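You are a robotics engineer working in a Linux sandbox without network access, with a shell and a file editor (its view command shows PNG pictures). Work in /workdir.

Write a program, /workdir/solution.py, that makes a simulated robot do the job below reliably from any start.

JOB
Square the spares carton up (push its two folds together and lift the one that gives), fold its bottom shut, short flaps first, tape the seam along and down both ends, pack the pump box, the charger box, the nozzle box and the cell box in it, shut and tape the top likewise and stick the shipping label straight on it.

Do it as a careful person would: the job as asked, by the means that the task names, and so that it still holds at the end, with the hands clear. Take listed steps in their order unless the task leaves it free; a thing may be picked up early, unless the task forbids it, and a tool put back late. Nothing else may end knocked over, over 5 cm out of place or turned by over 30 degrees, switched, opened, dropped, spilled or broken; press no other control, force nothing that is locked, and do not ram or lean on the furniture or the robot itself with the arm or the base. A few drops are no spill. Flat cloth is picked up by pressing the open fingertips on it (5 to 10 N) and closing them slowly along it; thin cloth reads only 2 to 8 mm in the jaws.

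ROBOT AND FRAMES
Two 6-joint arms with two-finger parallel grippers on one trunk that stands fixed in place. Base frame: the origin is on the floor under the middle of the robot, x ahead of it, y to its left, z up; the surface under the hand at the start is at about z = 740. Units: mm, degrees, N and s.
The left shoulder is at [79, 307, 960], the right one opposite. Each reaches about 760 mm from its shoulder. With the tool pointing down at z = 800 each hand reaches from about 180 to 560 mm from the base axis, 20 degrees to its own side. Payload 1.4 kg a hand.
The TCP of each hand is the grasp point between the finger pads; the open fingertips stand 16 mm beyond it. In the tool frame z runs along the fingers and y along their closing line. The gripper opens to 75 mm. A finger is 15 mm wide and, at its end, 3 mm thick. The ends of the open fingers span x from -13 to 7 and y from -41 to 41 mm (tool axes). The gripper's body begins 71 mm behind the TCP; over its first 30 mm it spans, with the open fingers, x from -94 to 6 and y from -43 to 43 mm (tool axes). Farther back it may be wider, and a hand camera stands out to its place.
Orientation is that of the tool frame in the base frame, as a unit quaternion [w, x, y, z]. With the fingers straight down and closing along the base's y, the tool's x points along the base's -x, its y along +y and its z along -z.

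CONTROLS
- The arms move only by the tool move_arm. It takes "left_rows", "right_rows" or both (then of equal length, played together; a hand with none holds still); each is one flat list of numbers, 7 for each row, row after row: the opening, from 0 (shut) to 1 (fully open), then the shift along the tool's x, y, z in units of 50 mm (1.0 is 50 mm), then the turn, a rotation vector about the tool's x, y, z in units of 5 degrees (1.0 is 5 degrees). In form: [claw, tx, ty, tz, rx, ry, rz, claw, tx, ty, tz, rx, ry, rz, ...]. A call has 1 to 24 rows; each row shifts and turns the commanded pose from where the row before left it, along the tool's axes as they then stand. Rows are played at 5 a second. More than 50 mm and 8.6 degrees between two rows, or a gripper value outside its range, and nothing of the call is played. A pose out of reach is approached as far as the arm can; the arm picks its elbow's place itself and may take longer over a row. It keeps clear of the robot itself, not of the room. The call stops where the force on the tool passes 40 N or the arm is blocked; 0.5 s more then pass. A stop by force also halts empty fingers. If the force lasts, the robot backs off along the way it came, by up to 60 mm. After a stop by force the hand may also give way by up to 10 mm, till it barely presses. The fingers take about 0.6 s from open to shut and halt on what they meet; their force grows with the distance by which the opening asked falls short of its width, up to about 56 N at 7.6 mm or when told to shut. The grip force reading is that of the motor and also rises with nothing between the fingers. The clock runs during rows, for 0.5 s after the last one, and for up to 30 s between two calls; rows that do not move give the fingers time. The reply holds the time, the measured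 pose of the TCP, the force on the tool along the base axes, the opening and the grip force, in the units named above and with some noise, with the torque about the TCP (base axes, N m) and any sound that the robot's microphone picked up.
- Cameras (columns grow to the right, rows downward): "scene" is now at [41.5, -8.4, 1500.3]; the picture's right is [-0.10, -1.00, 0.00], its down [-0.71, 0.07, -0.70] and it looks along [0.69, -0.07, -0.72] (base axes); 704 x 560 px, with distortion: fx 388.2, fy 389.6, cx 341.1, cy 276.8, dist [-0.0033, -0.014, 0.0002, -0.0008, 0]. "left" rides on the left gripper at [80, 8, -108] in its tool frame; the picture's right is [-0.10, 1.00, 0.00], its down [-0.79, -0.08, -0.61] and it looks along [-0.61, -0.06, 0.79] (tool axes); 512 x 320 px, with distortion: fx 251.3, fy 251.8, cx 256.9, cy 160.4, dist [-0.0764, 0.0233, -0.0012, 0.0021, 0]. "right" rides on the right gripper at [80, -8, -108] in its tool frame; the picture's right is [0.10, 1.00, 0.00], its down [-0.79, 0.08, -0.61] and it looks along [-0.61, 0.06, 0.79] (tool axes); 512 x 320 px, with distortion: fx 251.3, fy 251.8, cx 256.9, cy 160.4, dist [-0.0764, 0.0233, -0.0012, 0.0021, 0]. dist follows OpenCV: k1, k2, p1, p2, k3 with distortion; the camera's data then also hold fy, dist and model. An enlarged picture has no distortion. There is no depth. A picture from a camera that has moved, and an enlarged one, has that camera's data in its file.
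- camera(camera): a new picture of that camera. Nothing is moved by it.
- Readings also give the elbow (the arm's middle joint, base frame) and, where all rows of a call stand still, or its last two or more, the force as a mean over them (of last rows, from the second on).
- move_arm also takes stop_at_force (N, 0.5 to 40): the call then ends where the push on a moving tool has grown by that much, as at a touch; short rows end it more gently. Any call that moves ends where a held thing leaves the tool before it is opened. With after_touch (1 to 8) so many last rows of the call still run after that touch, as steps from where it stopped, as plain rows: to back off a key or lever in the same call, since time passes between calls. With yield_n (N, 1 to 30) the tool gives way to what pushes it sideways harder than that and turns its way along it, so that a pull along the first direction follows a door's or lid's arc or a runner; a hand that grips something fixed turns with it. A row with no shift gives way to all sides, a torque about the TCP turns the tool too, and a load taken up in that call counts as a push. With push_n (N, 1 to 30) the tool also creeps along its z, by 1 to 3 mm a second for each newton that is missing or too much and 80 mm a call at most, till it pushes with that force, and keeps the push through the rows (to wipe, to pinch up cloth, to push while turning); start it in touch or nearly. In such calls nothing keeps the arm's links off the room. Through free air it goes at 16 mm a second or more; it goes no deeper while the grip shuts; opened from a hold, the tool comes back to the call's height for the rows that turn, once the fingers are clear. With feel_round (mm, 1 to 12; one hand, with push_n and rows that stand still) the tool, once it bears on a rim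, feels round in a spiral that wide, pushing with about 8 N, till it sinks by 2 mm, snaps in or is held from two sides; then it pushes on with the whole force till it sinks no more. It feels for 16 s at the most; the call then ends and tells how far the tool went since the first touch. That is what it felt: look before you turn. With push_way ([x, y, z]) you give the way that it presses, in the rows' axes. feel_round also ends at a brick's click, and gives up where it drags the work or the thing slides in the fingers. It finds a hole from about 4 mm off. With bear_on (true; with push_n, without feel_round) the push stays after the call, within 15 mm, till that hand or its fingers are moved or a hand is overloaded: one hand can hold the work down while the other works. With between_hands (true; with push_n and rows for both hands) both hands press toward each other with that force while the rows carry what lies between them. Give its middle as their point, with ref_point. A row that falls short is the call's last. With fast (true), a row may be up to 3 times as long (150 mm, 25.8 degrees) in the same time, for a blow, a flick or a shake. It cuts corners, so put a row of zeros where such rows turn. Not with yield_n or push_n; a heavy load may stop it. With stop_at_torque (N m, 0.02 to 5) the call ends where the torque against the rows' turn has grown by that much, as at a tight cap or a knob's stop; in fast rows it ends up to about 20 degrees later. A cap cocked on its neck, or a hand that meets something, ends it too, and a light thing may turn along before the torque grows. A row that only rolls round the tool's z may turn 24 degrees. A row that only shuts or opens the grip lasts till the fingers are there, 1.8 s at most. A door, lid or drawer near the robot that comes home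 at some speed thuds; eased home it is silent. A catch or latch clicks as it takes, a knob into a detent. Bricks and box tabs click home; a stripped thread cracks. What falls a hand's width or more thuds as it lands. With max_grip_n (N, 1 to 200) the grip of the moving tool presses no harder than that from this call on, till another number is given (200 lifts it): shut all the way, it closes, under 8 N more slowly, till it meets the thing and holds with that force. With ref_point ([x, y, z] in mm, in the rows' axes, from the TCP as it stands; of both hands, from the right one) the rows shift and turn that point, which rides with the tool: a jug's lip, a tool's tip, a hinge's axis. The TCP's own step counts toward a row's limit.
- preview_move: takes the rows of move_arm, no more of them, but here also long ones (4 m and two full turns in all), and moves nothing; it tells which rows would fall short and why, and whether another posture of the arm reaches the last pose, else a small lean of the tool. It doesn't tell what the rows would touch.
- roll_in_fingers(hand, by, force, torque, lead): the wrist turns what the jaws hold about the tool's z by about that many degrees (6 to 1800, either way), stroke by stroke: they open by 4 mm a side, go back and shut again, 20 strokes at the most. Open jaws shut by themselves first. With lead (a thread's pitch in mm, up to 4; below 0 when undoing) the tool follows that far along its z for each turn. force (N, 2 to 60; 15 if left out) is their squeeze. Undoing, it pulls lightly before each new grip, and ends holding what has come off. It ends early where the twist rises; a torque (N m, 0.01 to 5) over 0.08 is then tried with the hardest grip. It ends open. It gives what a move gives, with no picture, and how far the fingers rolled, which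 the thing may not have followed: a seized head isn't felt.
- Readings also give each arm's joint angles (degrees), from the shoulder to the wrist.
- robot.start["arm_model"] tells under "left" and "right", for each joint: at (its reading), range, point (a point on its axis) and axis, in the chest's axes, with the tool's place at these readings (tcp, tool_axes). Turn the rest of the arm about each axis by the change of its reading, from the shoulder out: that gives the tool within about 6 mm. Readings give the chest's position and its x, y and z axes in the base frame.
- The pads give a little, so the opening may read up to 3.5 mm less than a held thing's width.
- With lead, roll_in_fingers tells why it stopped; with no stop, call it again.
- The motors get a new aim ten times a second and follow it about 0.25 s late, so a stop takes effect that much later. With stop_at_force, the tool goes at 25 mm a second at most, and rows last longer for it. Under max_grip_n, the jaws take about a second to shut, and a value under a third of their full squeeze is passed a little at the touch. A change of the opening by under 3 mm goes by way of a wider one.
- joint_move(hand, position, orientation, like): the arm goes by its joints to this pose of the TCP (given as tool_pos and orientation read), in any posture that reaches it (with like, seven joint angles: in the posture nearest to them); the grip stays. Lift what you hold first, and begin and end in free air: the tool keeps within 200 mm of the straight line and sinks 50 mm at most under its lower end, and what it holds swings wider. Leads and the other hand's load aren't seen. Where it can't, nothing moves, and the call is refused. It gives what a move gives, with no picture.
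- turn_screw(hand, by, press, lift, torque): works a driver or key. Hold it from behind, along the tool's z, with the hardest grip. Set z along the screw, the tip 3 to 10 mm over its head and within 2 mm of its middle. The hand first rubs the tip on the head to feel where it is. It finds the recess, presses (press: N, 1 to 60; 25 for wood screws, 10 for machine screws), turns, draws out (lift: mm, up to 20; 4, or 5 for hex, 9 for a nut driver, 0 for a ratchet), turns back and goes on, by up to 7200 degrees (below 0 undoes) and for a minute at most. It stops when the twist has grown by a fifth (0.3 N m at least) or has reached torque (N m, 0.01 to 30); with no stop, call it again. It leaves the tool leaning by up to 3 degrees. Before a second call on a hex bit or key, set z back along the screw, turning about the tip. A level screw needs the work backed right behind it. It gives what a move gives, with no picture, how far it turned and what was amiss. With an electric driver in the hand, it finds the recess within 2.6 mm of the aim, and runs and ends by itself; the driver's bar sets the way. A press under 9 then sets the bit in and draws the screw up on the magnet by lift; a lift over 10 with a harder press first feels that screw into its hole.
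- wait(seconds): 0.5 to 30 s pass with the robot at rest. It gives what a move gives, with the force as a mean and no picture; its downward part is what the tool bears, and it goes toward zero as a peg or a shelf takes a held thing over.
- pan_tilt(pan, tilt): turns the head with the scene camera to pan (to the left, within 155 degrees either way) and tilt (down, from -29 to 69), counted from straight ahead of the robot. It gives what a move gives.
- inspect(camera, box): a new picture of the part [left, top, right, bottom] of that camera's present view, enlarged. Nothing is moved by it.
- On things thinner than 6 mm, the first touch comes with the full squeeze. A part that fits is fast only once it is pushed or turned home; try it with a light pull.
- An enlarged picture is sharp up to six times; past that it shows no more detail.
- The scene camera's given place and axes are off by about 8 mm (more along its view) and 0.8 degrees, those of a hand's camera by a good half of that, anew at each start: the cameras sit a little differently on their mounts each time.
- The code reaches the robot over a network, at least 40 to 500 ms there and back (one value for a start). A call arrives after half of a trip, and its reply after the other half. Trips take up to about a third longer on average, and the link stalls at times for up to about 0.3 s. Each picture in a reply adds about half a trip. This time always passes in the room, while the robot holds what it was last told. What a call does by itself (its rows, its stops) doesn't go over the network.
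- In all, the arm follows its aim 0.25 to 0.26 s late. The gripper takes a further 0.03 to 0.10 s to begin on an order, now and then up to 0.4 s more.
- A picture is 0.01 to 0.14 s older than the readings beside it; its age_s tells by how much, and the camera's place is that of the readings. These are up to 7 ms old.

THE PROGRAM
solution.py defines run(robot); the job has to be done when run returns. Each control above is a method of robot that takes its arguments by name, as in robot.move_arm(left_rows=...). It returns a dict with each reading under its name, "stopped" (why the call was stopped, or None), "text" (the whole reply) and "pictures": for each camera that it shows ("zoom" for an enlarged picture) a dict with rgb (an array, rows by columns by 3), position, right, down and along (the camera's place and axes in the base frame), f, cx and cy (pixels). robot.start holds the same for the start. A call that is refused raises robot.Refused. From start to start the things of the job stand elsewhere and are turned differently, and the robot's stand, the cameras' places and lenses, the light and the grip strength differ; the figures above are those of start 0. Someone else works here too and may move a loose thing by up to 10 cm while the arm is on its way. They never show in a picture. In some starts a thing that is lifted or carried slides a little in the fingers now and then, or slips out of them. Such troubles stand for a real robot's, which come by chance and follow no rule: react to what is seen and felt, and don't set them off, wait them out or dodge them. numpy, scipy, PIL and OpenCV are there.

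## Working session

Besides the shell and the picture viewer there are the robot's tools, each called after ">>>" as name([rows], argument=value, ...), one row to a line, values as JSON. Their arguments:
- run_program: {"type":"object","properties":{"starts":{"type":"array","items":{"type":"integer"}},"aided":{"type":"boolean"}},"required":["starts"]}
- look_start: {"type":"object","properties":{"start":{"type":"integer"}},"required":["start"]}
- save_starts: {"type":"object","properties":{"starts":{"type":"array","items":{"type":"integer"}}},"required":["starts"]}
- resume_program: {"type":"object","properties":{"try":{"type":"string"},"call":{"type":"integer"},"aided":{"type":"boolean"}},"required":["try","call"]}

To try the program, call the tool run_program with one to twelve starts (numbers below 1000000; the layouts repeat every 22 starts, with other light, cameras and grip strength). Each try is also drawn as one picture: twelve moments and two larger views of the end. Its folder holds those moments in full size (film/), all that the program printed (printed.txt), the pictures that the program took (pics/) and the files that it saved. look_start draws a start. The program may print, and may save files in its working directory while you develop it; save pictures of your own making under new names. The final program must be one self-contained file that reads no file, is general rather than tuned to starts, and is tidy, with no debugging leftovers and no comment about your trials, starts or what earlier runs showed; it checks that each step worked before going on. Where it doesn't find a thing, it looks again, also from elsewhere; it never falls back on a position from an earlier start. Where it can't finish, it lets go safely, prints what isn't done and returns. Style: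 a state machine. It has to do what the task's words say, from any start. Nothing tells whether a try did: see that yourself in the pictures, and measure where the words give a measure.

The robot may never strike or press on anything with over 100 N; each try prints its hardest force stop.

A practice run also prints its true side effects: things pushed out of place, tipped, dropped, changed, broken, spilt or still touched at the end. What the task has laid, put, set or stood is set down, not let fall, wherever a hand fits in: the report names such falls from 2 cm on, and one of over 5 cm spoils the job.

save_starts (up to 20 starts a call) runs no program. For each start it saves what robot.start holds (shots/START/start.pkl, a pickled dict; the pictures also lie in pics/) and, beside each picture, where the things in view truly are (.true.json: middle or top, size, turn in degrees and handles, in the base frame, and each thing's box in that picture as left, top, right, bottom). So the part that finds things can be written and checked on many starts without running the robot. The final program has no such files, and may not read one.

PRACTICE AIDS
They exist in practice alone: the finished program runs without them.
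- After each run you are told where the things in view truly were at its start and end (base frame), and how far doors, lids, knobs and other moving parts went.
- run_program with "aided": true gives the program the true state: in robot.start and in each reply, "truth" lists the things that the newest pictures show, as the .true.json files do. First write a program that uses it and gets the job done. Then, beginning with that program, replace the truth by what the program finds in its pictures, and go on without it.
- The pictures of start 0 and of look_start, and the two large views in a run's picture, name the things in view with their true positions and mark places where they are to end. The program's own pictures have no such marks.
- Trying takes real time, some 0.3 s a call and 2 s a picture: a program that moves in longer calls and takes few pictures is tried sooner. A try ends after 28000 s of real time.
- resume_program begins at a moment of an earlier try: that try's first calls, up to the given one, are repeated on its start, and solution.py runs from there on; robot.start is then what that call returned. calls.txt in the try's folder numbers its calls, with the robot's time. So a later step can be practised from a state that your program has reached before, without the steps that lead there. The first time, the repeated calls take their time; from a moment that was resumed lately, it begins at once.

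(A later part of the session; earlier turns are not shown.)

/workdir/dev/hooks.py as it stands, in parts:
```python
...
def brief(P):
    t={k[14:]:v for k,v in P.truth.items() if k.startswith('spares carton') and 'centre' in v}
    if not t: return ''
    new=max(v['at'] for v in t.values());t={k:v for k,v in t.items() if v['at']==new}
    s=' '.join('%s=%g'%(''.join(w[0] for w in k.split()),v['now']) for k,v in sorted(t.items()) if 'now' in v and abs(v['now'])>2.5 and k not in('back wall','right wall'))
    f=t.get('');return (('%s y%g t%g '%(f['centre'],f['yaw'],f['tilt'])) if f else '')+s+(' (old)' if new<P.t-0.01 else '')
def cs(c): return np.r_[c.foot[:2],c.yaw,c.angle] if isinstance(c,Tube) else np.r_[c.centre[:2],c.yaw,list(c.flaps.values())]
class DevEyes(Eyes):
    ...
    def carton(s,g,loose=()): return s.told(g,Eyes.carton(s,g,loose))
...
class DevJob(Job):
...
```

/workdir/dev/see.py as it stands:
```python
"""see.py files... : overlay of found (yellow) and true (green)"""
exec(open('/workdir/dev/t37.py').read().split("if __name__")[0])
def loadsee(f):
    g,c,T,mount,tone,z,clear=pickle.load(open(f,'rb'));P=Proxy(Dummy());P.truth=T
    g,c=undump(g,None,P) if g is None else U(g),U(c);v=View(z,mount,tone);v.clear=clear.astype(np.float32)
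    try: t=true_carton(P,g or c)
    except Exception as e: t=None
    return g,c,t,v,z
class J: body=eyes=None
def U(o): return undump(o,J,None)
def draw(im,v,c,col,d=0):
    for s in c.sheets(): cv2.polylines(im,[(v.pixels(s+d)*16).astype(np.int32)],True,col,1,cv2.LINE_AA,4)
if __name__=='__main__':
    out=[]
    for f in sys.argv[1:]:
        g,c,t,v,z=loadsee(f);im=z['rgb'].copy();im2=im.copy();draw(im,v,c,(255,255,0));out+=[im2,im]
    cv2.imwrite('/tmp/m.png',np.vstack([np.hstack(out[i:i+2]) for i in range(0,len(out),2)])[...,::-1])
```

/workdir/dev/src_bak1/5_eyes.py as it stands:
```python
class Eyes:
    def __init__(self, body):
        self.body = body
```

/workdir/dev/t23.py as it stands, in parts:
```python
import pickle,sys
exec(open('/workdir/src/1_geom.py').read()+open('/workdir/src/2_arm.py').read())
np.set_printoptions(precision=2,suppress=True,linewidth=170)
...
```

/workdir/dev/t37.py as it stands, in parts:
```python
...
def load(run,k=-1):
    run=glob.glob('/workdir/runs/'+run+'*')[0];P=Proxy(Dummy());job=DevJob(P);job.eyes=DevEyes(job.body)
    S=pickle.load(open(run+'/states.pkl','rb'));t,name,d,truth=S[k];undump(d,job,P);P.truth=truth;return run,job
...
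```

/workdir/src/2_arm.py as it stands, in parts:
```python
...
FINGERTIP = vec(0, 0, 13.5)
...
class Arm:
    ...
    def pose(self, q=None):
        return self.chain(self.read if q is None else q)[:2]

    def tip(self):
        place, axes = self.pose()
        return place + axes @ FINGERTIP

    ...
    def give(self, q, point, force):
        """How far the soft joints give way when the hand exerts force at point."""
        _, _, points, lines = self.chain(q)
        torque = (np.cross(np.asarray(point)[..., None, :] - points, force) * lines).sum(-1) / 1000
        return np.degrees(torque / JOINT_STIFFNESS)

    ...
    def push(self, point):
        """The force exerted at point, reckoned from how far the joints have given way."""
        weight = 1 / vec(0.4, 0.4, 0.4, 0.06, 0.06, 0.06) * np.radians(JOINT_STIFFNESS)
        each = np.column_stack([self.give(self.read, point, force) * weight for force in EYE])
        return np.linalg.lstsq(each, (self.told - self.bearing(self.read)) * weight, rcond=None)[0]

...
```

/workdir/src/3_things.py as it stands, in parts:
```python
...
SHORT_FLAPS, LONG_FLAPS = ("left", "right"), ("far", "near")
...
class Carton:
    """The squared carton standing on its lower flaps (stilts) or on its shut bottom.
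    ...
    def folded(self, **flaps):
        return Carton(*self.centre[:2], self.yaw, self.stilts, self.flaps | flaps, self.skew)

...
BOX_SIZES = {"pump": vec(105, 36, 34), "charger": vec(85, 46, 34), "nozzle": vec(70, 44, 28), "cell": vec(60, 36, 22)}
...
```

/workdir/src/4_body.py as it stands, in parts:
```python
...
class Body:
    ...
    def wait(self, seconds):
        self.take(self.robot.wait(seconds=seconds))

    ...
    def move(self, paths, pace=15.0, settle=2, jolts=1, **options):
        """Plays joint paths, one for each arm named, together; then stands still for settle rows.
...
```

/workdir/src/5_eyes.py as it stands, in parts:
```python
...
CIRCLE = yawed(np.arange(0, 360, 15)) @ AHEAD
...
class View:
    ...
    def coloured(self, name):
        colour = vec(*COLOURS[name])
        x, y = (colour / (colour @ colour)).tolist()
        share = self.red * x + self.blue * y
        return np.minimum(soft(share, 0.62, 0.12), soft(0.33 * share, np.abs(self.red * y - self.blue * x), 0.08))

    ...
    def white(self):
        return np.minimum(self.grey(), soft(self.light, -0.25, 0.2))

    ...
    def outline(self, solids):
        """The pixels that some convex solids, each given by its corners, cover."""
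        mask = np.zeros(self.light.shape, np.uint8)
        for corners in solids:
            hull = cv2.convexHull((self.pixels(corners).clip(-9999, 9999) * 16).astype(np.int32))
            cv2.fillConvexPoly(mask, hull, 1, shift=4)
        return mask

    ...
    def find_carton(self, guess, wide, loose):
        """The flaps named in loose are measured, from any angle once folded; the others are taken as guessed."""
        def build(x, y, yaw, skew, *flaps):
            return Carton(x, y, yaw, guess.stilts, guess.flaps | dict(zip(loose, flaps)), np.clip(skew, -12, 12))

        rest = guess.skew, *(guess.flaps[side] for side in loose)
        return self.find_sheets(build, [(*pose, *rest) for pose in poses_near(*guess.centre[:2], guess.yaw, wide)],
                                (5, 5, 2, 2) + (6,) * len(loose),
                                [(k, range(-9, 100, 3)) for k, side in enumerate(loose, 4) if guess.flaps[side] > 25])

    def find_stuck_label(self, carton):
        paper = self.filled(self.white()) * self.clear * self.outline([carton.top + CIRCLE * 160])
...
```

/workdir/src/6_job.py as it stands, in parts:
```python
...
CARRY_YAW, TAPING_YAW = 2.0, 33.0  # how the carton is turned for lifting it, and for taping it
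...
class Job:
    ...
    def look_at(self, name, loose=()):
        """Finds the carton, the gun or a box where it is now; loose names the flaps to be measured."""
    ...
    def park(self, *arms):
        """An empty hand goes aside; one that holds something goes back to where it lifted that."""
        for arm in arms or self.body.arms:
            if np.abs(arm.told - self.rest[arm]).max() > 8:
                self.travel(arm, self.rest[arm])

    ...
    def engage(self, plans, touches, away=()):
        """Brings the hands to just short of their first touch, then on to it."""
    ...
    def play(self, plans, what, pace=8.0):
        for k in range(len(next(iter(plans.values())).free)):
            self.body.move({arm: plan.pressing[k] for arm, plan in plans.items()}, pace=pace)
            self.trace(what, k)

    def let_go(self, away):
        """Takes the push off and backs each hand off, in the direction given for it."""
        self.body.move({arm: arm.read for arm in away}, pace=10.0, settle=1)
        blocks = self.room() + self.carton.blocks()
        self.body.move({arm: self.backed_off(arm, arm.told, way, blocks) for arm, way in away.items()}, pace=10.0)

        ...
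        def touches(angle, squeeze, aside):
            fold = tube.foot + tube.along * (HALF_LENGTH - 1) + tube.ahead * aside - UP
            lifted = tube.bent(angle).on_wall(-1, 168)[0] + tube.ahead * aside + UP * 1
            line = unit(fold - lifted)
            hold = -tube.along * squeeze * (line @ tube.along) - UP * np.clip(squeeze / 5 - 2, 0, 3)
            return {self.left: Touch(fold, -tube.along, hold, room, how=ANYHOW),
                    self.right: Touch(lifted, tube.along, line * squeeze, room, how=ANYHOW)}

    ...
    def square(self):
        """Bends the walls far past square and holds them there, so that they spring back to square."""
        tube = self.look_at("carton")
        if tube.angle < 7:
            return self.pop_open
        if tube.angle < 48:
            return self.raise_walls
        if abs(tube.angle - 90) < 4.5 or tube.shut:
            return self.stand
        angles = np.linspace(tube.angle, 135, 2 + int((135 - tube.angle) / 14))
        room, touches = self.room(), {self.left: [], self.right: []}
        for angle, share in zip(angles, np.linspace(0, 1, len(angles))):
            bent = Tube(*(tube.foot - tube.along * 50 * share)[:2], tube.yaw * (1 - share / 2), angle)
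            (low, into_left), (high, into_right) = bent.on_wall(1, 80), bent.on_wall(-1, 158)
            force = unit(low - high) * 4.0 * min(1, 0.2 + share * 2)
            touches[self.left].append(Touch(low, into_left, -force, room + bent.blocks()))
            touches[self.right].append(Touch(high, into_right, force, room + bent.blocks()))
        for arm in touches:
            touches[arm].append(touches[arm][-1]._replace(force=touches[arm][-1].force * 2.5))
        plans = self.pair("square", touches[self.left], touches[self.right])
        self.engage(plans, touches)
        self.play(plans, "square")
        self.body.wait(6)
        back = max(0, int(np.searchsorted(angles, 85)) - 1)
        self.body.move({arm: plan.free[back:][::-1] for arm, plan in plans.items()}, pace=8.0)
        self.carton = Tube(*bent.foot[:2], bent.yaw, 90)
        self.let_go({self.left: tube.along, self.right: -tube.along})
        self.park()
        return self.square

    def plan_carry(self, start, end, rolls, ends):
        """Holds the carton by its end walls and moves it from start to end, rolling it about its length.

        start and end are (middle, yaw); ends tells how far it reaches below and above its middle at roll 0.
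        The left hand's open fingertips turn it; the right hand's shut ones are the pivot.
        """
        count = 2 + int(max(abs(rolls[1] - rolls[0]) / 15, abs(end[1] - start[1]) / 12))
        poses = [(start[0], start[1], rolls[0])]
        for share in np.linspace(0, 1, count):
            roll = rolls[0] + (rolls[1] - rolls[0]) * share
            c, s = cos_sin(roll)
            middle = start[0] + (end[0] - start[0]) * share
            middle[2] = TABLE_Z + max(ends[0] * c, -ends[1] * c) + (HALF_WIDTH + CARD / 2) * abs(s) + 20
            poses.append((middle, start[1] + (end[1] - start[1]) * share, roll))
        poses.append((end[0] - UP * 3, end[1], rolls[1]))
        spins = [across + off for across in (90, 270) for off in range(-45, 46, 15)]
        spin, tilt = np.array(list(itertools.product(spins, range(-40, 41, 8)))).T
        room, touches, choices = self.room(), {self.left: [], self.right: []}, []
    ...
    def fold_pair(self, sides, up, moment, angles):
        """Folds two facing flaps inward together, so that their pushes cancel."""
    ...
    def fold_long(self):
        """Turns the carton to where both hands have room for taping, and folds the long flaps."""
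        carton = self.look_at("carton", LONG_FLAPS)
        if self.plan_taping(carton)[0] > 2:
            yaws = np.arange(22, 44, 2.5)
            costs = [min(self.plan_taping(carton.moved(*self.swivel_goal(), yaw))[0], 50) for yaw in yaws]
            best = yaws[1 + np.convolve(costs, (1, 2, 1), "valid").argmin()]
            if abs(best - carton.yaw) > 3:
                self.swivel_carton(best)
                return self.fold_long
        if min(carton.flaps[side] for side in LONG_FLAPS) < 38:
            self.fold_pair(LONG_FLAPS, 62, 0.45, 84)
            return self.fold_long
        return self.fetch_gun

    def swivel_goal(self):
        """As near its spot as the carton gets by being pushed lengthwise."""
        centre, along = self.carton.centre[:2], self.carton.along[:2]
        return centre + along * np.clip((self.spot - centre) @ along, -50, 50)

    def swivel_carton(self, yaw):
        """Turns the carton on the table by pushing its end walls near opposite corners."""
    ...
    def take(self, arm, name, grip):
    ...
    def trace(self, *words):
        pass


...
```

View /tmp/m.png

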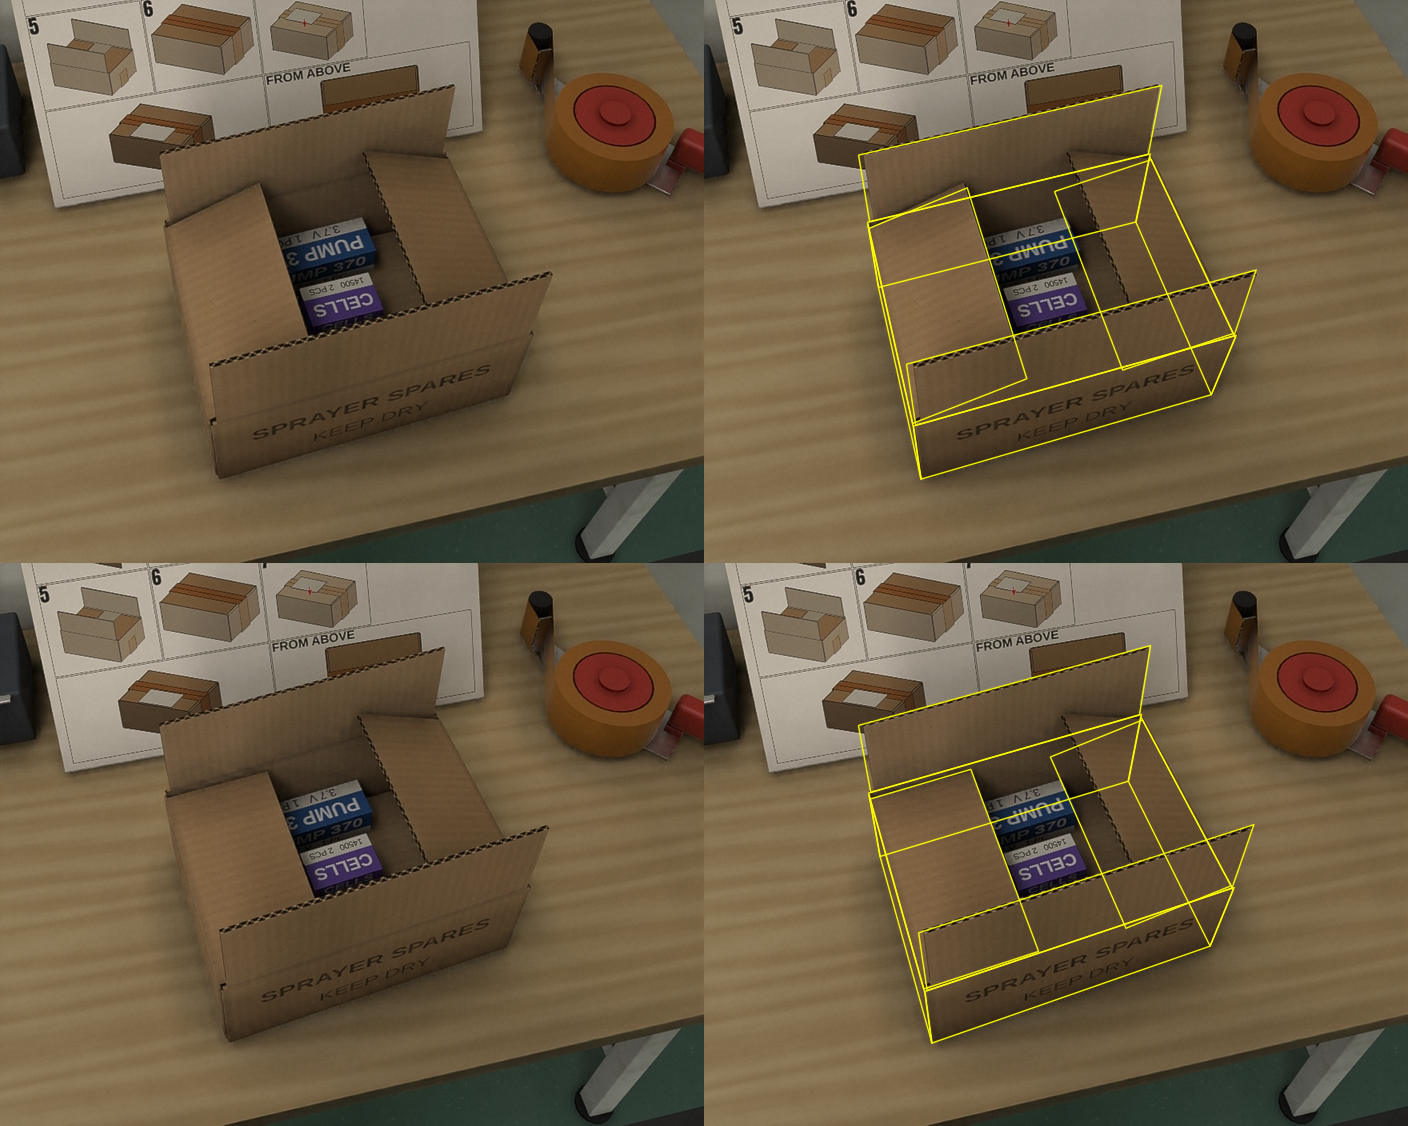

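```bash
cd /workdir; export OMP_NUM_THREADS=1 OPENBLAS_NUM_THREADS=1; python3 - <<'E'
p='src/5_eyes.py';s=open(p).read()
s=s.replace('''        def build(x, y, yaw, skew, *flaps):
            return Carton(x, y, yaw, guess.stilts, guess.flaps | dict(zip(loose, flaps)), np.clip(skew, -12, 12))

        rest = guess.skew, *(guess.flaps[side] for side in loose)
''','''        def build(x, y, yaw, skew, *flaps):
            flaps = {side: min(angle, guess.flaps[side] + 10) for side, angle in zip(loose, flaps)}
            return Carton(x, y, yaw, guess.stilts, guess.flaps | flaps, np.clip(skew, -12, 12))

        packed = (np.max([self.coloured(name) for name in BOX_SIZES] + [self.white()], 0) > 0).astype(np.uint8)
        packed *= self.outline([guess.top + CIRCLE * 70 * (1, 1, 0)])
        self.clear *= 1 - cv2.dilate(cv2.erode(packed, np.ones((3, 3))), np.ones((21, 21)))
        rest = guess.skew, *(guess.flaps[side] for side in loose)
''')
open(p,'w').write(s)
E
cat > dev/t47.py <<'E'
exec(open('/workdir/dev/see.py').read().split("if __name__")[0])
for f in sys.argv[2:]:
    g,c,t,v,z=loadsee(f)
    if not isinstance(g,Carton) or max(g.flaps.values())<25: continue
    loose=SHORT_FLAPS if sys.argv[1]=='s' else LONG_FLAPS
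    if sys.argv[1]=='s': g.flaps.update(left=95,right=95)
    n,sure=v.find_carton(g,False,loose)
    print(f[-22:],'true',cs(t).round(),'old',(cs(c)-cs(t)).round(),'new',(cs(n)-cs(t)).round(),'%.2f'%sure)
E
python3 dev/t47.py s runs/069_start18/see_1[4-6]*.pkl runs/064_start18/see_0[56]*.pkl
```

```text
Traceback (most recent call last):
  File "/workdir/dev/t47.py", line 1, in <module>
    exec(open('/workdir/dev/see.py').read().split("if __name__")[0])
    ~~~~^^^^^^^^^^^^^^^^^^^^^^^^^^^^^^^^^^^^^^^^^^^^^^^^^^^^^^^^^^^^
  File "<string>", line 2
    exec(open('/workdir/dev/t37.py').read().split("
                                                  ^
SyntaxError: unterminated string literal (detected at line 2)
```

```bash
cd /workdir; export OMP_NUM_THREADS=1 OPENBLAS_NUM_THREADS=1; sed -i 's/split("if __name__")\[0\]/split("\\nif __name__")[0]/' dev/t47.py dev/see.py; python3 dev/t47.py s runs/069_start18/see_1[4-6]*.pkl runs/064_start18/see_0[56]*.pkl
```

```text
start18/see_1439.3.pkl true [ 408. -149.    4.   67.   65.   -0.    0.] old [-5. -0. -0.  5. 36. -1.  3.] new [-5. -0. -0.  5. -2. -1.  3.] 0.96
start18/see_1481.8.pkl true [ 410. -147.    7.   90.   64.   -0.    0.] old [-5. -0. -0. -3. 39. -2.  2.] new [-5. -0. -0. -5. 35. -1.  3.] 0.96
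start18/see_1523.4.pkl true [ 410. -149.   35.   90.   64.   -0.    0.] old [-8. -2. -0. -3. 39. -3.  3.] new [ -8.  -2.  -0. -14.  37.  -2.   2.] 0.92
start18/see_1587.0.pkl true [ 406. -151.   23.   90.   64.    2.    1.] old [-6. -2.  0. -2. 38. -2.  2.] new [ -5.  -2.  -0. -36.   0.  49.  49.] 0.88
start18/see_1628.6.pkl true [ 403. -147.   35.   90.   64.    1.    1.] old [-7. -3. -0. -2. 39. -2.  2.] new [ -7.  -3.  -0. -12.  39.  -2.   2.] 0.91
start18/see_1688.4.pkl true [ 395. -145.   26.   89.   64.    2.    2.] old [-6. -3.  0. -2. 38. -2.  2.] new [ -5.  -2.  -0. -39.  -0.  49.  49.] 0.85
start18/see_0506.2.pkl true [ 398. -145.    3.   68.   64.    0.    1.] old [ 3. -9. -1.  9. -1.  0. -1.] new [ 3. -9. -1. 10. -1.  0. -1.] 0.95
start18/see_0547.2.pkl true [ 406. -149.    8.   94.   64.    0.    1.] old [  3. -11.  -1.   1.  -0.   0.  -1.] new [  3. -11.  -1.   0.  -1.   0.  -1.] 0.96
start18/see_0580.0.pkl true [ 403. -141.    8.   94.   94.    0.    1.] old [ -2. -10.  -0.   1.   1.  -4.   4.] new [  3. -11.  -0.  -0.   2.   0.  -1.] 0.96
start18/see_0621.8.pkl true [ 403. -139.   40.   94.   92.    0.    1.] old [-4. -7. -1.  1.  4. -4.  4.] new [-5. -5. -1. -5. -3. -4.  4.] 0.93
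start18/see_0678.1.pkl true [ 401. -139.   41.   94.   92.   53.   52.] old [-1. -6. -2.  1.  4. -1.  1.] new [ -1.  -6.  -2.  -9. -63.  -2.  -2.] 0.92
```

```bash
cd /workdir; python3 - <<'E'
p='src/6_job.py';s=open(p).read()
s=s.replace('''            self.fold_pair(LONG_FLAPS, 62, 0.45, 84)
            return self.fold_long
''','''            self.fold_pair(LONG_FLAPS, 62, 0.45, 84)
            if max(self.look_at("carton", LONG_FLAPS).flaps[side] for side in LONG_FLAPS) < 25:
                print("the long flaps catch on a short one")
                self.swivel_carton(CARRY_YAW)
                self.carton = self.carton.folded(**dict.fromkeys(SHORT_FLAPS, 66))
                return self.crease_short
            return self.fold_long
''')
open(p,'w').write(s)
E
python3 dev/build.py at=069:fold_short:2 2>&1 | tail -1;python3 dev/build.py at=069:fold_short:3 VERBOSE=roll,dab,label MAXREP=6 RECOVER=0
```

```text
resume 069_start18 call 734 1384.2 1384.2
resume 069_start18 call 756 1439.3 1439.3
```

>>> resume_program(try="069_start18", call=756, aided=true)

```text
start 18: the program ran to its end; ended at 1786 s after 150 calls; force stops 0; side effects: none; picture: runs/070_start18/film.png
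truly, at the start (base frame, mm): spares carton middle [425.0, -50.0, 742.0], turned -90.0 degrees; pump box middle [311.0, 191.0, 757.0], turned 59.0 degrees; spares carton inside top [380.0, -50.0, 828.0], turned -90.0 degrees; charger box middle [534.0, 256.0, 757.0], turned 55.0 degrees; nozzle box middle [419.0, 256.0, 754.0], turned 120.0 degrees; cell box middle [472.0, 149.0, 751.0], turned -112.0 degrees; shipping label middle [665.0, 160.0, 815.0], turned -90.0 degrees; spares carton front bottom flap middle [331.0, -50.0, 742.0], turned to 0.0 degrees (shut 90.0, open 0.0); spares carton left bottom flap middle [335.0, -15.0, 749.0], turned to 0.0 degrees (shut 90.0, open 0.0); spares carton back bottom flap middle [331.0, -220.0, 752.0], turned to 0.0 degrees (shut 90.0, open 0.0); spares carton left wall middle [425.0, -15.0, 749.0], turned to 2.0 degrees (shut 90.0, open 0.0); spares carton back wall middle [425.0, -220.0, 752.0], turned to 178.0 degrees (shut 90.0, open 0.0); spares carton front top flap middle [519.0, -50.0, 742.0], turned to 0.0 degrees (shut 90.0, open 0.0); spares carton left top flap middle [515.0, -15.0, 749.0], turned to 0.0 degrees (shut 90.0, open 0.0); spares carton back top flap middle [519.0, -220.0, 752.0], turned to 0.0 degrees (shut 90.0, open 0.0); folded teal t-shirt middle [307.0, 496.0, 769.0], turned -89.0 degrees
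truly, at the end (base frame, mm): spares carton middle [366.0, -206.0, 792.0], turned -73.0 degrees; pump box middle [347.0, -209.0, 764.0], turned 107.0 degrees; nozzle box middle [290.0, -226.0, 757.0], turned -73.0 degrees; cell box middle [289.0, -232.0, 782.0], turned 106.0 degrees; shipping label middle [665.0, 160.0, 815.0], turned -90.0 degrees; folded teal t-shirt middle [307.0, 496.0, 769.0], turned -89.0 degrees; folded teal t-shirt middle [315.0, 487.0, 749.0], turned -91.0 degrees; spares carton right wall middle [317.0, -345.0, 792.0], turned to 91.5 degrees (shut 90.0, open 0.0); spares carton right top flap middle [306.0, -303.0, 839.0], turned to 89.8 degrees (shut 90.0, open 0.0); spares carton back top flap middle [232.0, -241.0, 869.0], turned to 53.4 degrees (shut 90.0, open 0.0); spares carton back wall middle [199.0, -251.0, 793.0], turned to 88.5 degrees (shut 90.0, open 0.0); spares carton right bottom flap middle [306.0, -303.0, 746.0], turned to 89.7 degrees (shut 90.0, open 0.0)
truly, parts that move: spares carton front bottom flap turns from 90 (shut) to 0 (open) degrees: 0 at the start, 0 to 90 on the way, 89.9 at the end; spares carton left bottom flap turns from 90 (shut) to 0 (open) degrees: 0 at the start, 0 to 89.7 on the way, 89.7 at the end; spares carton back bottom flap turns from 90 (shut) to 0 (open) degrees: 0 at the start, 0 to 90 on the way, 89.9 at the end; spares carton left wall turns from 90 (shut) to 0 (open) degrees: 2 at the start, 2 to 91.5 on the way, 91.5 at the end; spares carton back wall turns from 90 (shut) to 0 (open) degrees: 178 at the start, 88.5 to 178 on the way, 88.5 at the end; spares carton front top flap turns from 90 (shut) to 0 (open) degrees: 0 at the start, -2 to 17.9 on the way, 6.6 at the end;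 spares carton left top flap turns from 90 (shut) to 0 (open) degrees: 0 at the start, 0 to 157 on the way, 91.1 at the end; spares carton back top flap turns from 90 (shut) to 0 (open) degrees: 0 at the start, 0 to 90.3 on the way, 53.4 at the end
resume 1439.3 1441.4 crease_short
== crease_short 1441
  see carton [ 403.7 -149.6] yaw 3.9 l 72 r 63 f -1 n 3 err [-5 -1  0  5 -1 -1  3]
  plan crease l 0.10 (-51,54)-(-51,54)
== crease_short 1480
  see carton [ 404.5 -146.9] yaw 5.8 l 86 r 64 f -1 n 3 err [-5  0  0 -6  0 -1  3]
  plan crease r 0.10 (57,54)-(57,54)
== crease_short 1514
  see carton [ 408.3 -142.5] yaw 3.2 l 89 r 89 f -1 n 3 err [-5  1 -1 -3 -1 -1  3]
== fold_long 1514
  see carton [ 408.2 -142.5] yaw 3.4 l 89 r 89 f -2 n 2 err [-5  1 -1 -3 -1 -2  2]
  plan swivel l 0.09 (-100,14)-(-100,14) r 0.16 (78,42)-(78,42)
== fold_long 1557
  see carton [ 405.2 -149.7] yaw 30.8 l 89 r 89 f -3 n 3 err [-7 -2  0 -3 -1 -3  2]
  plan fold l 0.16 (-95,21)-(-68,58) r 0.11 (63,32)-(68,39)
  see carton [ 359.  -178.9] yaw 31.5 l 89 r 89 f 4 n 55 err [-7 -1 -1 -2 -1 -2  2]
  see carton [ 359.5 -179. ] yaw 31.3 l 89 r 89 f 4 n 55 err [-7 -1 -1 -2 -1 -2  3]
== fold_long 1614
  see carton [ 359.4 -179.1] yaw 31.1 l 89 r 89 f 4 n 56 err [-7 -1 -1 -2 -1 -2  3]
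  plan fold l 0.10 (-104,27)-(-74,58) r 0.04 (21,59)-(43,58)
  see carton [ 297.7 -214.2] yaw 34.3 l 89 r 89 f 5 n 54 err [-6 -1 -1 -2 -1 -2  2]
  see carton [ 297.7 -214. ] yaw 34.4 l 89 r 89 f 5 n 54 err [-6 -1 -1 -2 -1 -2  1]
== fold_long 1678
  see carton [ 297.9 -214.1] yaw 34.3 l 89 r 89 f 5 n 54 err [-6 -1 -1 -2 -1 -1  1]
  plan swivel l 0.16 (-104,14)-(-104,14) r 0.08 (86,34)-(86,34)
== fold_long 1722
  see carton [ 293.3 -213.7] yaw 25.2 l 89 r 89 f 5 n 52 err [-5 -2  0 -2 -1 -1  0]
  plan fold l 0.09 (-112,27)-(-82,58) r 0.09 (20,59)-(59,53)
  see carton [ 278.2 -231.6] yaw 16.3 l 89 r 89 f 5 n 55 err [-5  0 -1 -2 -1 -1  2]
  see carton [ 278.6 -231.3] yaw 16.3 l 89 r 89 f 6 n 53 err [-4  0 -1 -2 -1 -1  0]
== fold_long 1782
  see carton [ 278.7 -231.5] yaw 16.5 l 89 r 89 f 6 n 54 err [-4  0 -1 -2 -1 -1  0]
  plan swivel l 6.66 (-108,16)-(-120,14) r 0.05 (77,32)-(90,34)
fold_long: no room for the hands
HALT
```

```bash
cd /workdir; export OMP_NUM_THREADS=1 OPENBLAS_NUM_THREADS=1; ls runs/070_start18/ runs/070_start18/film; python3 - <<'E'
import pickle,glob
for f in sorted(glob.glob('/workdir/runs/070_start18/see_*.pkl'))[2:6]+sorted(glob.glob('/workdir/runs/064_start18/see_06*.pkl')):
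    T=pickle.load(open(f,'rb'))[2];print(f[-18:],{k[14:]:(v.get('now'),v.get('tilt')) for k,v in T.items() if k.startswith('spares carton') and 'now' in v and v['at']==max(x['at'] for x in T.values())})
E
python3 dev/see.py runs/070_start18/see_1557*.pkl $(ls runs/070_start18/see_1614*.pkl | head -1)
```

```text
runs/070_start18/:
calls.txt
film
film.png
pics
printed.txt
see_1441.4.pkl
see_1480.4.pkl
see_1514.7.pkl
see_1557.7.pkl
see_1614.6.pkl
see_1678.5.pkl
see_1722.3.pkl
see_1782.6.pkl
solution.py
states.pkl

runs/070_start18/film:
00_1102s.png
01_1161s.png
02_1225s.png
03_1290s.png
04_1360s.png
05_1432s.png
06_1432s.png
07_1441s.png
08_1529s.png
09_1615s.png
10_1701s.png
11_1786s.png
t18/see_1514.7.pkl {}
t18/see_1557.7.pkl {}
t18/see_1614.6.pkl {}
t18/see_1678.5.pkl {'back wall': (88.5, None), 'back top flap': (52.5, None), 'right wall': (91.5, None), 'right top flap': (90.0, None)}
t18/see_0621.8.pkl {}
t18/see_0678.1.pkl {}
```

View /tmp/m.png

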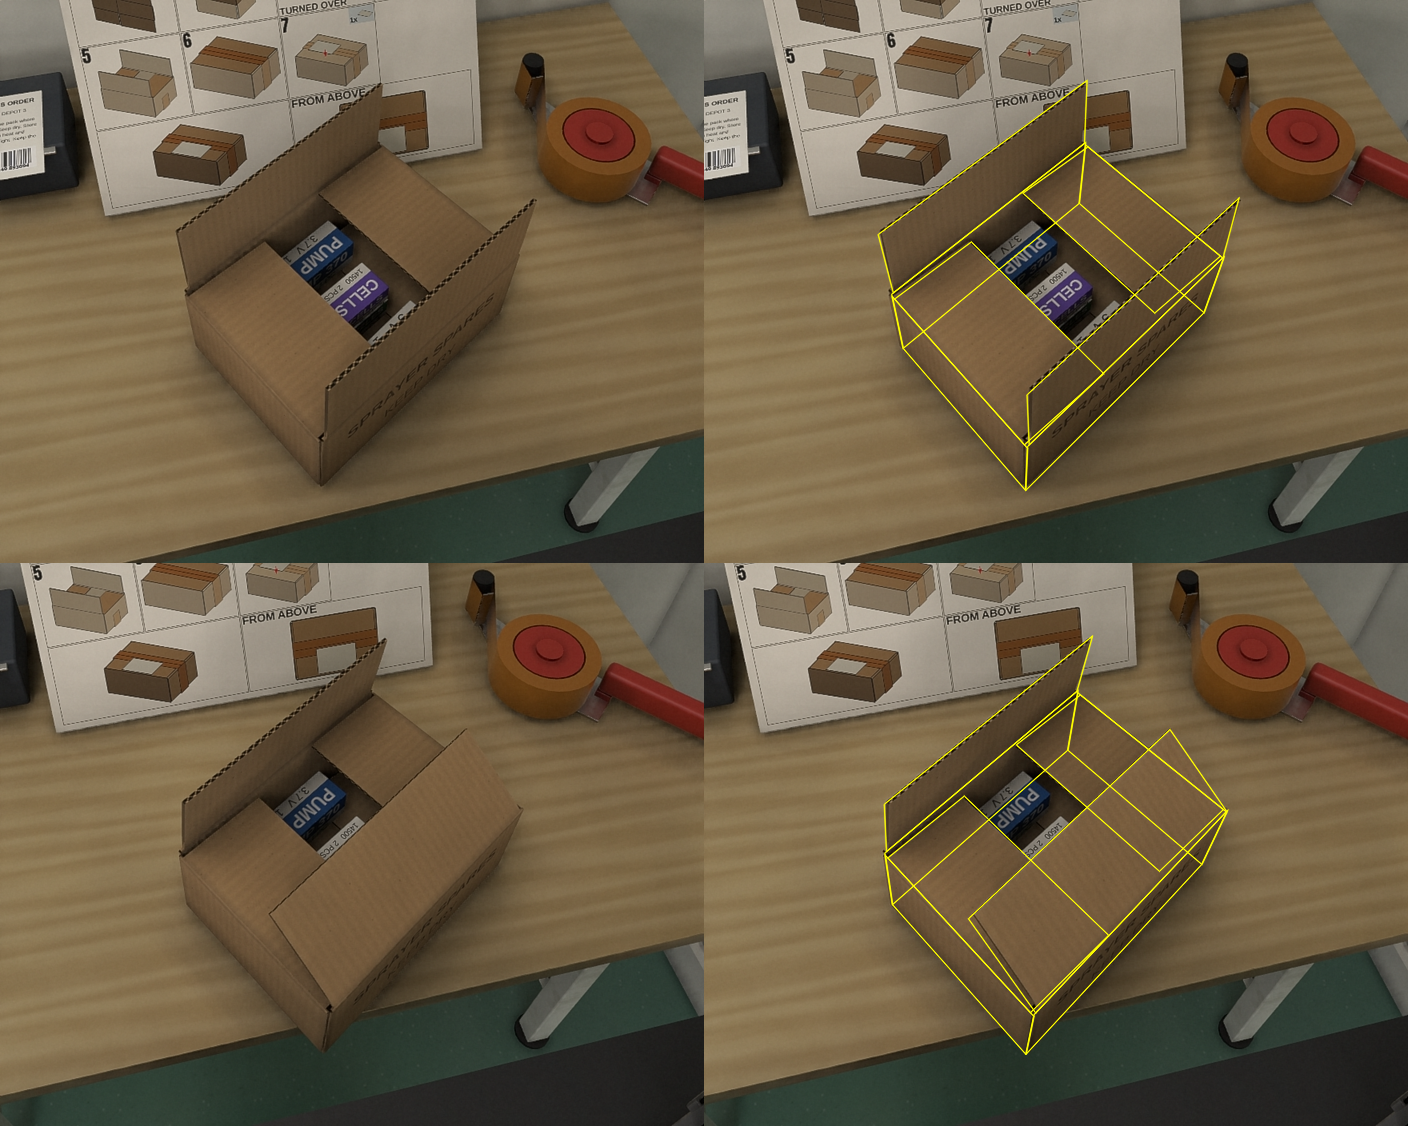

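```bash
cd /workdir; cat > dev/x_fold.py <<'E'
_t=DevJob.trace
def tr(s,*w):
    if w[0]=='fold':
        s.body.take(s.body.robot.camera(camera='scene'));c=s.carton
        print('   ',w[1],*['%s tip%s told%s F%s'%(a.name[0],(a.tip()-c.top)@c.axes,(a.pose(a.told)[0]+a.pose(a.told)[1]@FINGERTIP-c.top)@c.axes,a.push(a.tip())@c.axes) for a in s.body.arms],brief(s.body.robot))
    else: _t(s,*w)
DevJob.trace=tr
E
python3 dev/build.py at=070:fold_long:3 MAXREP=1 RECOVER=0 x=x_fold.py; python3 - <<'E'
import pickle
for x in pickle.load(open('/workdir/runs/070_start18/states.pkl','rb'))[-8:]: print(round(x[0]),x[1],end='; ')
E
```

```text
resume 070_start18 call 794 1514.7 1514.7
1515 crease_short; 1515 fold_long; 1558 fold_long; 1615 fold_long; 1678 fold_long; 1722 fold_long; 1783 fold_long; 1783 fold_long; 
```

```bash
cd /workdir; python3 dev/build.py at=070:fold_long:4 MAXREP=1 RECOVER=0 x=x_fold.py
```

```text
resume 070_start18 call 812 1557.7 1557.7
```

>>> resume_program(try="070_start18", call=812, aided=true)

```text
start 18: the program ran to its end; ended at 1621 s after 36 calls; force stops 0; side effects: none; picture: runs/071_start18/film.png
truly, at the start (base frame, mm): spares carton middle [425.0, -50.0, 742.0], turned -90.0 degrees; pump box middle [311.0, 191.0, 757.0], turned 59.0 degrees; spares carton inside top [380.0, -50.0, 828.0], turned -90.0 degrees; charger box middle [534.0, 256.0, 757.0], turned 55.0 degrees; nozzle box middle [419.0, 256.0, 754.0], turned 120.0 degrees; cell box middle [472.0, 149.0, 751.0], turned -112.0 degrees; shipping label middle [665.0, 160.0, 815.0], turned -90.0 degrees; spares carton front bottom flap middle [331.0, -50.0, 742.0], turned to 0.0 degrees (shut 90.0, open 0.0); spares carton left bottom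 flap middle [335.0, -15.0, 749.0], turned to 0.0 degrees (shut 90.0, open 0.0); spares carton back bottom flap middle [331.0, -220.0, 752.0], turned to 0.0 degrees (shut 90.0, open 0.0); spares carton left wall middle [425.0, -15.0, 749.0], turned to 2.0 degrees (shut 90.0, open 0.0); spares carton back wall middle [425.0, -220.0, 752.0], turned to 178.0 degrees (shut 90.0, open 0.0); spares carton front top flap middle [519.0, -50.0, 742.0], turned to 0.0 degrees (shut 90.0, open 0.0); spares carton left top flap middle [515.0, -15.0, 749.0], turned to 0.0 degrees (shut 90.0, open 0.0); spares carton back top flap middle [519.0, -220.0, 752.0], turned to 0.0 degrees (shut 90.0, open 0.0); folded teal t-shirt middle [307.0, 496.0, 769.0], turned -89.0 degrees
truly, at the end (base frame, mm): spares carton middle [432.0, -131.0, 792.0], turned -52.0 degrees; pump box middle [415.0, -142.0, 764.0], turned 128.0 degrees; nozzle box middle [370.0, -177.0, 758.0], turned -52.0 degrees; cell box middle [371.0, -183.0, 782.0], turned 127.0 degrees; shipping label middle [665.0, 160.0, 815.0], turned -90.0 degrees; folded teal t-shirt middle [307.0, 496.0, 769.0], turned -89.0 degrees; folded teal t-shirt middle [315.0, 487.0, 749.0], turned -91.0 degrees
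truly, parts that move: spares carton front bottom flap turns from 90 (shut) to 0 (open) degrees: 0 at the start, 0 to 89.9 on the way, 89.9 at the end; spares carton left bottom flap turns from 90 (shut) to 0 (open) degrees: 0 at the start, 0 to 89.7 on the way, 89.7 at the end; spares carton back bottom flap turns from 90 (shut) to 0 (open) degrees: 0 at the start, 0 to 89.9 on the way, 89.9 at the end; spares carton left wall turns from 90 (shut) to 0 (open) degrees: 2 at the start, 2 to 91.5 on the way, 91.5 at the end; spares carton back wall turns from 90 (shut) to 0 (open) degrees: 178 at the start, 88.5 to 178 on the way, 88.5 at the end; spares carton front top flap turns from 90 (shut) to 0 (open) degrees: 0 at the start, -0.3 to 14.8 on the way, 1.3 at the end; spares carton left top flap turns from 90 (shut) to 0 (open) degrees: 0 at the start, 0 to 157 on the way, 91.2 at the end; spares carton back top flap turns from 90 (shut) to 0 (open) degrees: 0 at the start, 0 to 90.3 on the way, 52.5 at the end
resume 1557.7 1559.8 fold_long
== fold_long 1559   see carton [ 405.2 -149.9] yaw 30.9 l 89 r 89 f -3 n 3 err [-7 -2  0 -3 -1 -3  2]
  plan fold l 0.16 (-95,21)-(-68,58) r 0.10 (63,32)-(68,39)
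    0 l tip[97.5  1.9 55.3] told[91.  -2.4 60.7] F[-1.5 -0.7  0.1] r tip[-87.2   0.9  63.8] told[-84.6   1.2  64.2] F[ 4.5  0.6 -3.1] [487.0, -103.0, 792.0] y-59 t90 bbf=89.9 fbf=89.9 lbf=89.7 ltf=91.4 lw=91.5 rtf=89.8
    1 l tip[85.4  1.3 60.3] told[54.9  0.2 57.2] F[-5.8 -1.5 -1.3] r tip[-74.3   1.5  61.8] told[-62.6  -2.9  70. ] F[ 9.3  0.7 -5.3] [487.0, -103.0, 792.0] y-59 t90 bbf=89.9 btf=12.6 fbf=89.9 ftf=10.5 lbf=89.7 ltf=91.4 lw=91.5 rtf=89.8
    2 l tip[81.5  0.7 46.9] told[29.9  5.2 39.2] F[-9.3 -1.  -2.5] r tip[-60.    1.1  57. ] told[-50.6  -4.1  60.6] F[10.2  0.5 -6.8] [487.0, -103.0, 793.0] y-59 t90 bbf=89.9 btf=27.7 fbf=89.9 ftf=14.8 ltf=91.4 lw=91.5 rtf=89.8
    3 l tip[85.7  1.3 28.7] told[18.3 13.2 20.6] F[-10.1  -0.1  -2.6] r tip[-48.5   1.4  47.7] told[-47.3  -1.9  41.4] F[ 8.4  0.7 -7.5] [487.0, -103.0, 793.0] y-59 t90 bbf=89.9 btf=42.5 fbf=89.9 ftf=12 ltf=91.4 lw=91.5 rtf=89.8
    4 l tip[68.7 15.3  5.1] told[12.9 19.5  2.4] F[-8.1 -1.4 -2. ] r tip[-50.9   0.6  25.1] told[-42.1  -1.   24.9] F[ 6.5  1.  -6.6] [462.0, -106.0, 793.0] y-54 t90 bbf=89.9 btf=71.6 fbf=89.9 ltf=91.3 lw=91.5 rbf=89.7 rtf=89.7
    5 l tip[67.7 15.6  2.2] told[ 11.8  27.6 -18.7] F[-7.1 -1.8 -4.7] r tip[-47.8   1.   10.6] told[-46.7   1.9   4. ] F[ 6.5  1.6 -8. ] [462.0, -106.0, 793.0] y-54 t90 bbf=89.9 btf=85.5 fbf=89.9 ftf=4.8 lbf=89.7 ltf=91.3 rbf=89.7 rtf=89.7
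    6 l tip[ 41.9  23.9 -26.1] told[ 19.5  29.5 -38. ] F[-3.1 -0.8 -2.9] r tip[-38.8   0.8  -0.6] told[-54.    5.  -16.5] F[ 2.5  0.9 -6.5] [437.0, -117.0, 793.0] y-49 t90 bbf=89.9 btf=90.3 fbf=89.9 ftf=2.8 lbf=89.7 ltf=91.3 rbf=89.7 rtf=90.1
  see carton [ 357.3 -186.9] yaw 38.0 l 89 r 89 f -1 n 55 err [-6 -3  0 -2  0 -2  2]
  see carton [ 357.4 -186.8] yaw 37.9 l 89 r 89 f -0 n 55 err [-6 -2  0 -2  0 -2  2]
too many
```

```bash
cd /workdir; python3 - <<'E'
p='src/6_job.py';s=open(p).read()
s=s.replace('''        self.engage(plans, touches)
        self.play(plans, "fold")
        self.body.wait(5)
        self.body.move({arm: plan.free[:2:-1] for arm, plan in plans.items()}, pace=10.0)
        self.carton = carton.folded(**dict.fromkeys(sides.values(), angles * 0.6))
        self.let_go({arm: -touches[arm][3].into for arm in plans})
        self.park()
''','''        self.engage(plans, touches)
        done = self.press_along(plans, touches)
        if done == 6:
            self.body.wait(5)
        self.body.move({arm: plan.free[done // 2:done + 1][::-1] for arm, plan in plans.items()}, pace=10.0)
        self.carton = carton.folded(**{side: max(carton.flaps[side], angles * done / 10) for side in sides.values()})
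        self.let_go({arm: -touches[arm][done // 2].into for arm in plans})
        self.park()
        return done == 6

    def press_along(self, plans, touches):
        """Plays touches, pushing harder where a fingertip lags; tells the last touch that was tried."""
        extra = dict.fromkeys(plans, 0.0)
        for k in range(1, len(touches[self.left])):
            for _ in range(4):
                self.body.move({arm: plan.pressing[k] + arm.give(plan.free[k], touches[arm][k].point,
                                                                 touches[arm][k].into * extra[arm])
                                for arm, plan in plans.items()}, pace=8.0)
                self.trace("fold", k, *extra.values())
                lags = {arm: (arm.tip(plan.free[k]) - arm.tip()) @ touches[arm][k].into for arm, plan in plans.items()}
                extra = {arm: np.clip(extra[arm] + lag / 5, -3, 6) for arm, lag in lags.items()}
                if max(lags.values()) < 6:
                    break
            if max(lags.values()) > 15:
                break
        return k
''')
s=s.replace('''            self.fold_pair(LONG_FLAPS, 62, 0.45, 84)
            if max(self.look_at("carton", LONG_FLAPS).flaps[side] for side in LONG_FLAPS) < 25:
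                print("the long flaps catch on a short one")
                self.swivel_carton(CARRY_YAW)
                self.carton = self.carton.folded(**dict.fromkeys(SHORT_FLAPS, 66))
                return self.crease_short
            return self.fold_long
''','''            if self.fold_pair(LONG_FLAPS, 64, 0.52, 84):
                return self.fold_long
            print("a long flap catches on a short one")
            self.look_at("carton", LONG_FLAPS)
            self.swivel_carton(CARRY_YAW)
            self.carton = self.carton.folded(**dict.fromkeys(SHORT_FLAPS, 66))
            return self.crease_short
''')
open(p,'w').write(s)
p='src/2_arm.py';s=open(p).read()
s=s.replace('''    def tip(self):
        place, axes = self.pose()
''','''    def tip(self, q=None):
        place, axes = self.pose(q)
''')
open(p,'w').write(s)
E
sed -i "s/print('   ',w\[1\],/print('   ',w[1],'%.1f %.1f'%w[2:],/; s/told%s F%s'%(a.name\[0\],(a.tip()-c.top)@c.axes,(a.pose(a.told)\[0\]+a.pose(a.told)\[1\]@FINGERTIP-c.top)@c.axes,/F%s'%(a.name[0],(a.tip()-c.top)@c.axes,/; s/brief(s.body.robot))/' '.join(x for x in brief(s.body.robot).split() if 'bf=' not in x))/" dev/x_fold.py
python3 dev/build.py at=070:fold_long:4 VERBOSE=roll,dab,label MAXREP=4 RECOVER=0 x=x_fold.py
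```

```text
resume 070_start18 call 812 1557.7 1557.7
```

>>> resume_program(try="070_start18", call=812, aided=true)

```text
start 18: the program ran to its end; ended at 1905 s after 175 calls; force stops 0; side effects: none; picture: runs/072_start18/film.png
truly, at the start (base frame, mm): spares carton middle [425.0, -50.0, 742.0], turned -90.0 degrees; pump box middle [311.0, 191.0, 757.0], turned 59.0 degrees; spares carton inside top [380.0, -50.0, 828.0], turned -90.0 degrees; charger box middle [534.0, 256.0, 757.0], turned 55.0 degrees; nozzle box middle [419.0, 256.0, 754.0], turned 120.0 degrees; cell box middle [472.0, 149.0, 751.0], turned -112.0 degrees; shipping label middle [665.0, 160.0, 815.0], turned -90.0 degrees; spares carton front bottom flap middle [331.0, -50.0, 742.0], turned to 0.0 degrees (shut 90.0, open 0.0); spares carton left bottom flap middle [335.0, -15.0, 749.0], turned to 0.0 degrees (shut 90.0, open 0.0); spares carton back bottom flap middle [331.0, -220.0, 752.0], turned to 0.0 degrees (shut 90.0, open 0.0); spares carton left wall middle [425.0, -15.0, 749.0], turned to 2.0 degrees (shut 90.0, open 0.0); spares carton back wall middle [425.0, -220.0, 752.0], turned to 178.0 degrees (shut 90.0, open 0.0); spares carton front top flap middle [519.0, -50.0, 742.0], turned to 0.0 degrees (shut 90.0, open 0.0); spares carton left top flap middle [515.0, -15.0, 749.0], turned to 0.0 degrees (shut 90.0, open 0.0); spares carton back top flap middle [519.0, -220.0, 752.0], turned to 0.0 degrees (shut 90.0, open 0.0); folded teal t-shirt middle [307.0, 496.0, 769.0], turned -89.0 degrees
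truly, at the end (base frame, mm): spares carton middle [487.0, -103.0, 792.0], turned -59.0 degrees; shipping label middle [375.0, -174.0, 845.0], turned -149.0 degrees; folded teal t-shirt middle [307.0, 496.0, 769.0], turned -89.0 degrees; folded teal t-shirt middle [315.0, 487.0, 749.0], turned -91.0 degrees
truly, parts that move: spares carton front bottom flap turns from 90 (shut) to 0 (open) degrees: 0 at the start, 0 to 90 on the way, 90 at the end; spares carton left bottom flap turns from 90 (shut) to 0 (open) degrees: 0 at the start, 0 to 89.8 on the way, 89.7 at the end; spares carton back bottom flap turns from 90 (shut) to 0 (open) degrees: 0 at the start, 0 to 90 on the way, 90 at the end; spares carton left wall turns from 90 (shut) to 0 (open) degrees: 2 at the start, 2 to 91.5 on the way, 91.4 at the end; spares carton back wall turns from 90 (shut) to 0 (open) degrees: 178 at the start, 88.5 to 178 on the way, 88.6 at the end; spares carton front top flap turns from 90 (shut) to 0 (open) degrees: 0 at the start, -0.3 to 90.3 on the way, 90.2 at the end; spares carton left top flap turns from 90 (shut) to 0 (open) degrees: 0 at the start, 0 to 91.4 on the way, 91.3 at the end; spares carton back top flap turns from 90 (shut) to 0 (open) degrees: 0 at the start, 0 to 90.3 on the way, 90 at the end
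7.1] t 52 F [ 0.6 -0.2 -0.6] d [2.4 3.8 2.4]  [487.0, -103.0, 792.0] y-5
    roll [ -2.1 143.7 -12. ] t 53 F [ 0.7 -0.4 -0.7] d [2.6 3.4 2.1]  [487.0, -103.0, 792.0] y-5
    roll [ -6.7 131.4 -12. ] t 54 F [ 2.2 -5.8 -1.5] d [2.9 7.3 3. ] rip [487.0, -103.0, 792.0] y-5
    roll [ -6.8 132.1 -29. ] t 54 F [ 2.4 -6.2 -2.4] d [3.3 6.6 3.3] rip [487.0, -103.0, 792.0] y-5
    roll [ -6.8 132.2 -46.7] t 54 F [ 2.5 -6.2 -2.3] d [3.2 6.5 3.1] rip [487.0, -103.0, 792.0] y-5
    roll [ -3.2 132.8 -47.4] t 46 F [ 0.9 -4.6 -2.1] d [2.2 6.1 3.2]  [487.0, -103.0, 792.0] y-5
    roll [  1.2 136.2 -45.9] t 35 F [ 0.6 -3.3 -2.4] d [2.4 5.3 3. ] snap [487.0, -103.0, 792.0] y-5
    roll [  3.9 142.3 -44.7] t 25 F [ 1.4 -2.5 -2.8] d [2.1 3.7 2.8]  [487.0, -103.0, 792.0] y-5
    roll [ -1.1 151.  -42.8] t 30 F [ 1.8 -0.8 -2. ] d [2.2 1.1 2.5]  [487.0, -103.0, 792.0] y-5
    roll [  0.2 169.2  -1. ] t 30 F [-1.3  0.5 -0.1] d [1.8 2.  3. ]  [487.0, -103.0, 792.0] y-5
    roll [  1.5 162.1  62. ] t 20 F [ 0.3 -0.  -1.4] d [1.3 4.  1.4]  [487.0, -103.0, 792.0] y-5
== put_gun_down 1728
== put_gun_back 1762
red[519 -492 42] == put_gun_back 1787
red[488 -462 13] == fetch_label 1787
shi(-4 -5 -0)   plan label l 0.04 (0,11)-(0,11)
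== stick_label 1817
  see carton [ 407.4 -149.1] yaw 30.5 l 89 r 89 f 90 n 90 err [-5 -1 -1 -2 -1  0  0]
  plan stick l 0.56 (-59,23)-(-59,23) r 0.01 (17,79)-(17,79)
    label 0 l[ 3.8 -4.1 -2.5] r[ 0.2  0.2 -7.6] [487.0, -103.0, 792.0] y-59 t90 btf=89.9 ftf=90.3 ltf=91.3 lw=91.4 rtf=90.1
== press_label 1859
  see carton [ 407.8 -148.8] yaw 30.5 l 89 r 89 f 90 n 90 err [-5 -1 -1 -2 -1  0  0]
  label [-46.2  -5.3   0. ] 0.1 shi(-4 -3 -0)
  plan dab r 0.01 (-60,79)-(-60,79)
    dab r[ 0.4  0.2 -8.8] [487.0, -103.0, 792.0] y-59 t90 btf=89.9 ftf=90.2 ltf=91.3 lw=91.4 rtf=90.1
    dab r[ 0.5  0.4 -9. ] [487.0, -103.0, 792.0] y-59 t90 btf=90 ftf=90.2 ltf=91.3 lw=91.4 rtf=90.1
    dab r[ 0.5  0.5 -9.4] [487.0, -103.0, 792.0] y-59 t90 btf=90 ftf=90.2 ltf=91.3 lw=91.4 rtf=90.1
    dab r[ 0.5  0.3 -9.1] [487.0, -103.0, 792.0] y-59 t90 btf=90 ftf=90.2 ltf=91.3 lw=91.4 rtf=90.1
    dab r[ 0.4  0.3 -9.3] [487.0, -103.0, 792.0] y-59 t90 btf=90 ftf=90.2 ltf=91.3 lw=91.4 rtf=90.1
    dab r[ 0.3  0.5 -9.4] [487.0, -103.0, 792.0] y-59 t90 btf=90 ftf=90.2 ltf=91.3 lw=91.4 rtf=90.1
    dab r[ 0.5  0.5 -9.4] [487.0, -103.0, 792.0] y-59 t90 btf=90 ftf=90.2 ltf=91.3 lw=91.4 rtf=90.1
    dab r[ 0.4  0.5 -9.4] [487.0, -103.0, 792.0] y-59 t90 btf=90 ftf=90.2 ltf=91.3 lw=91.4 rtf=90.1
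```

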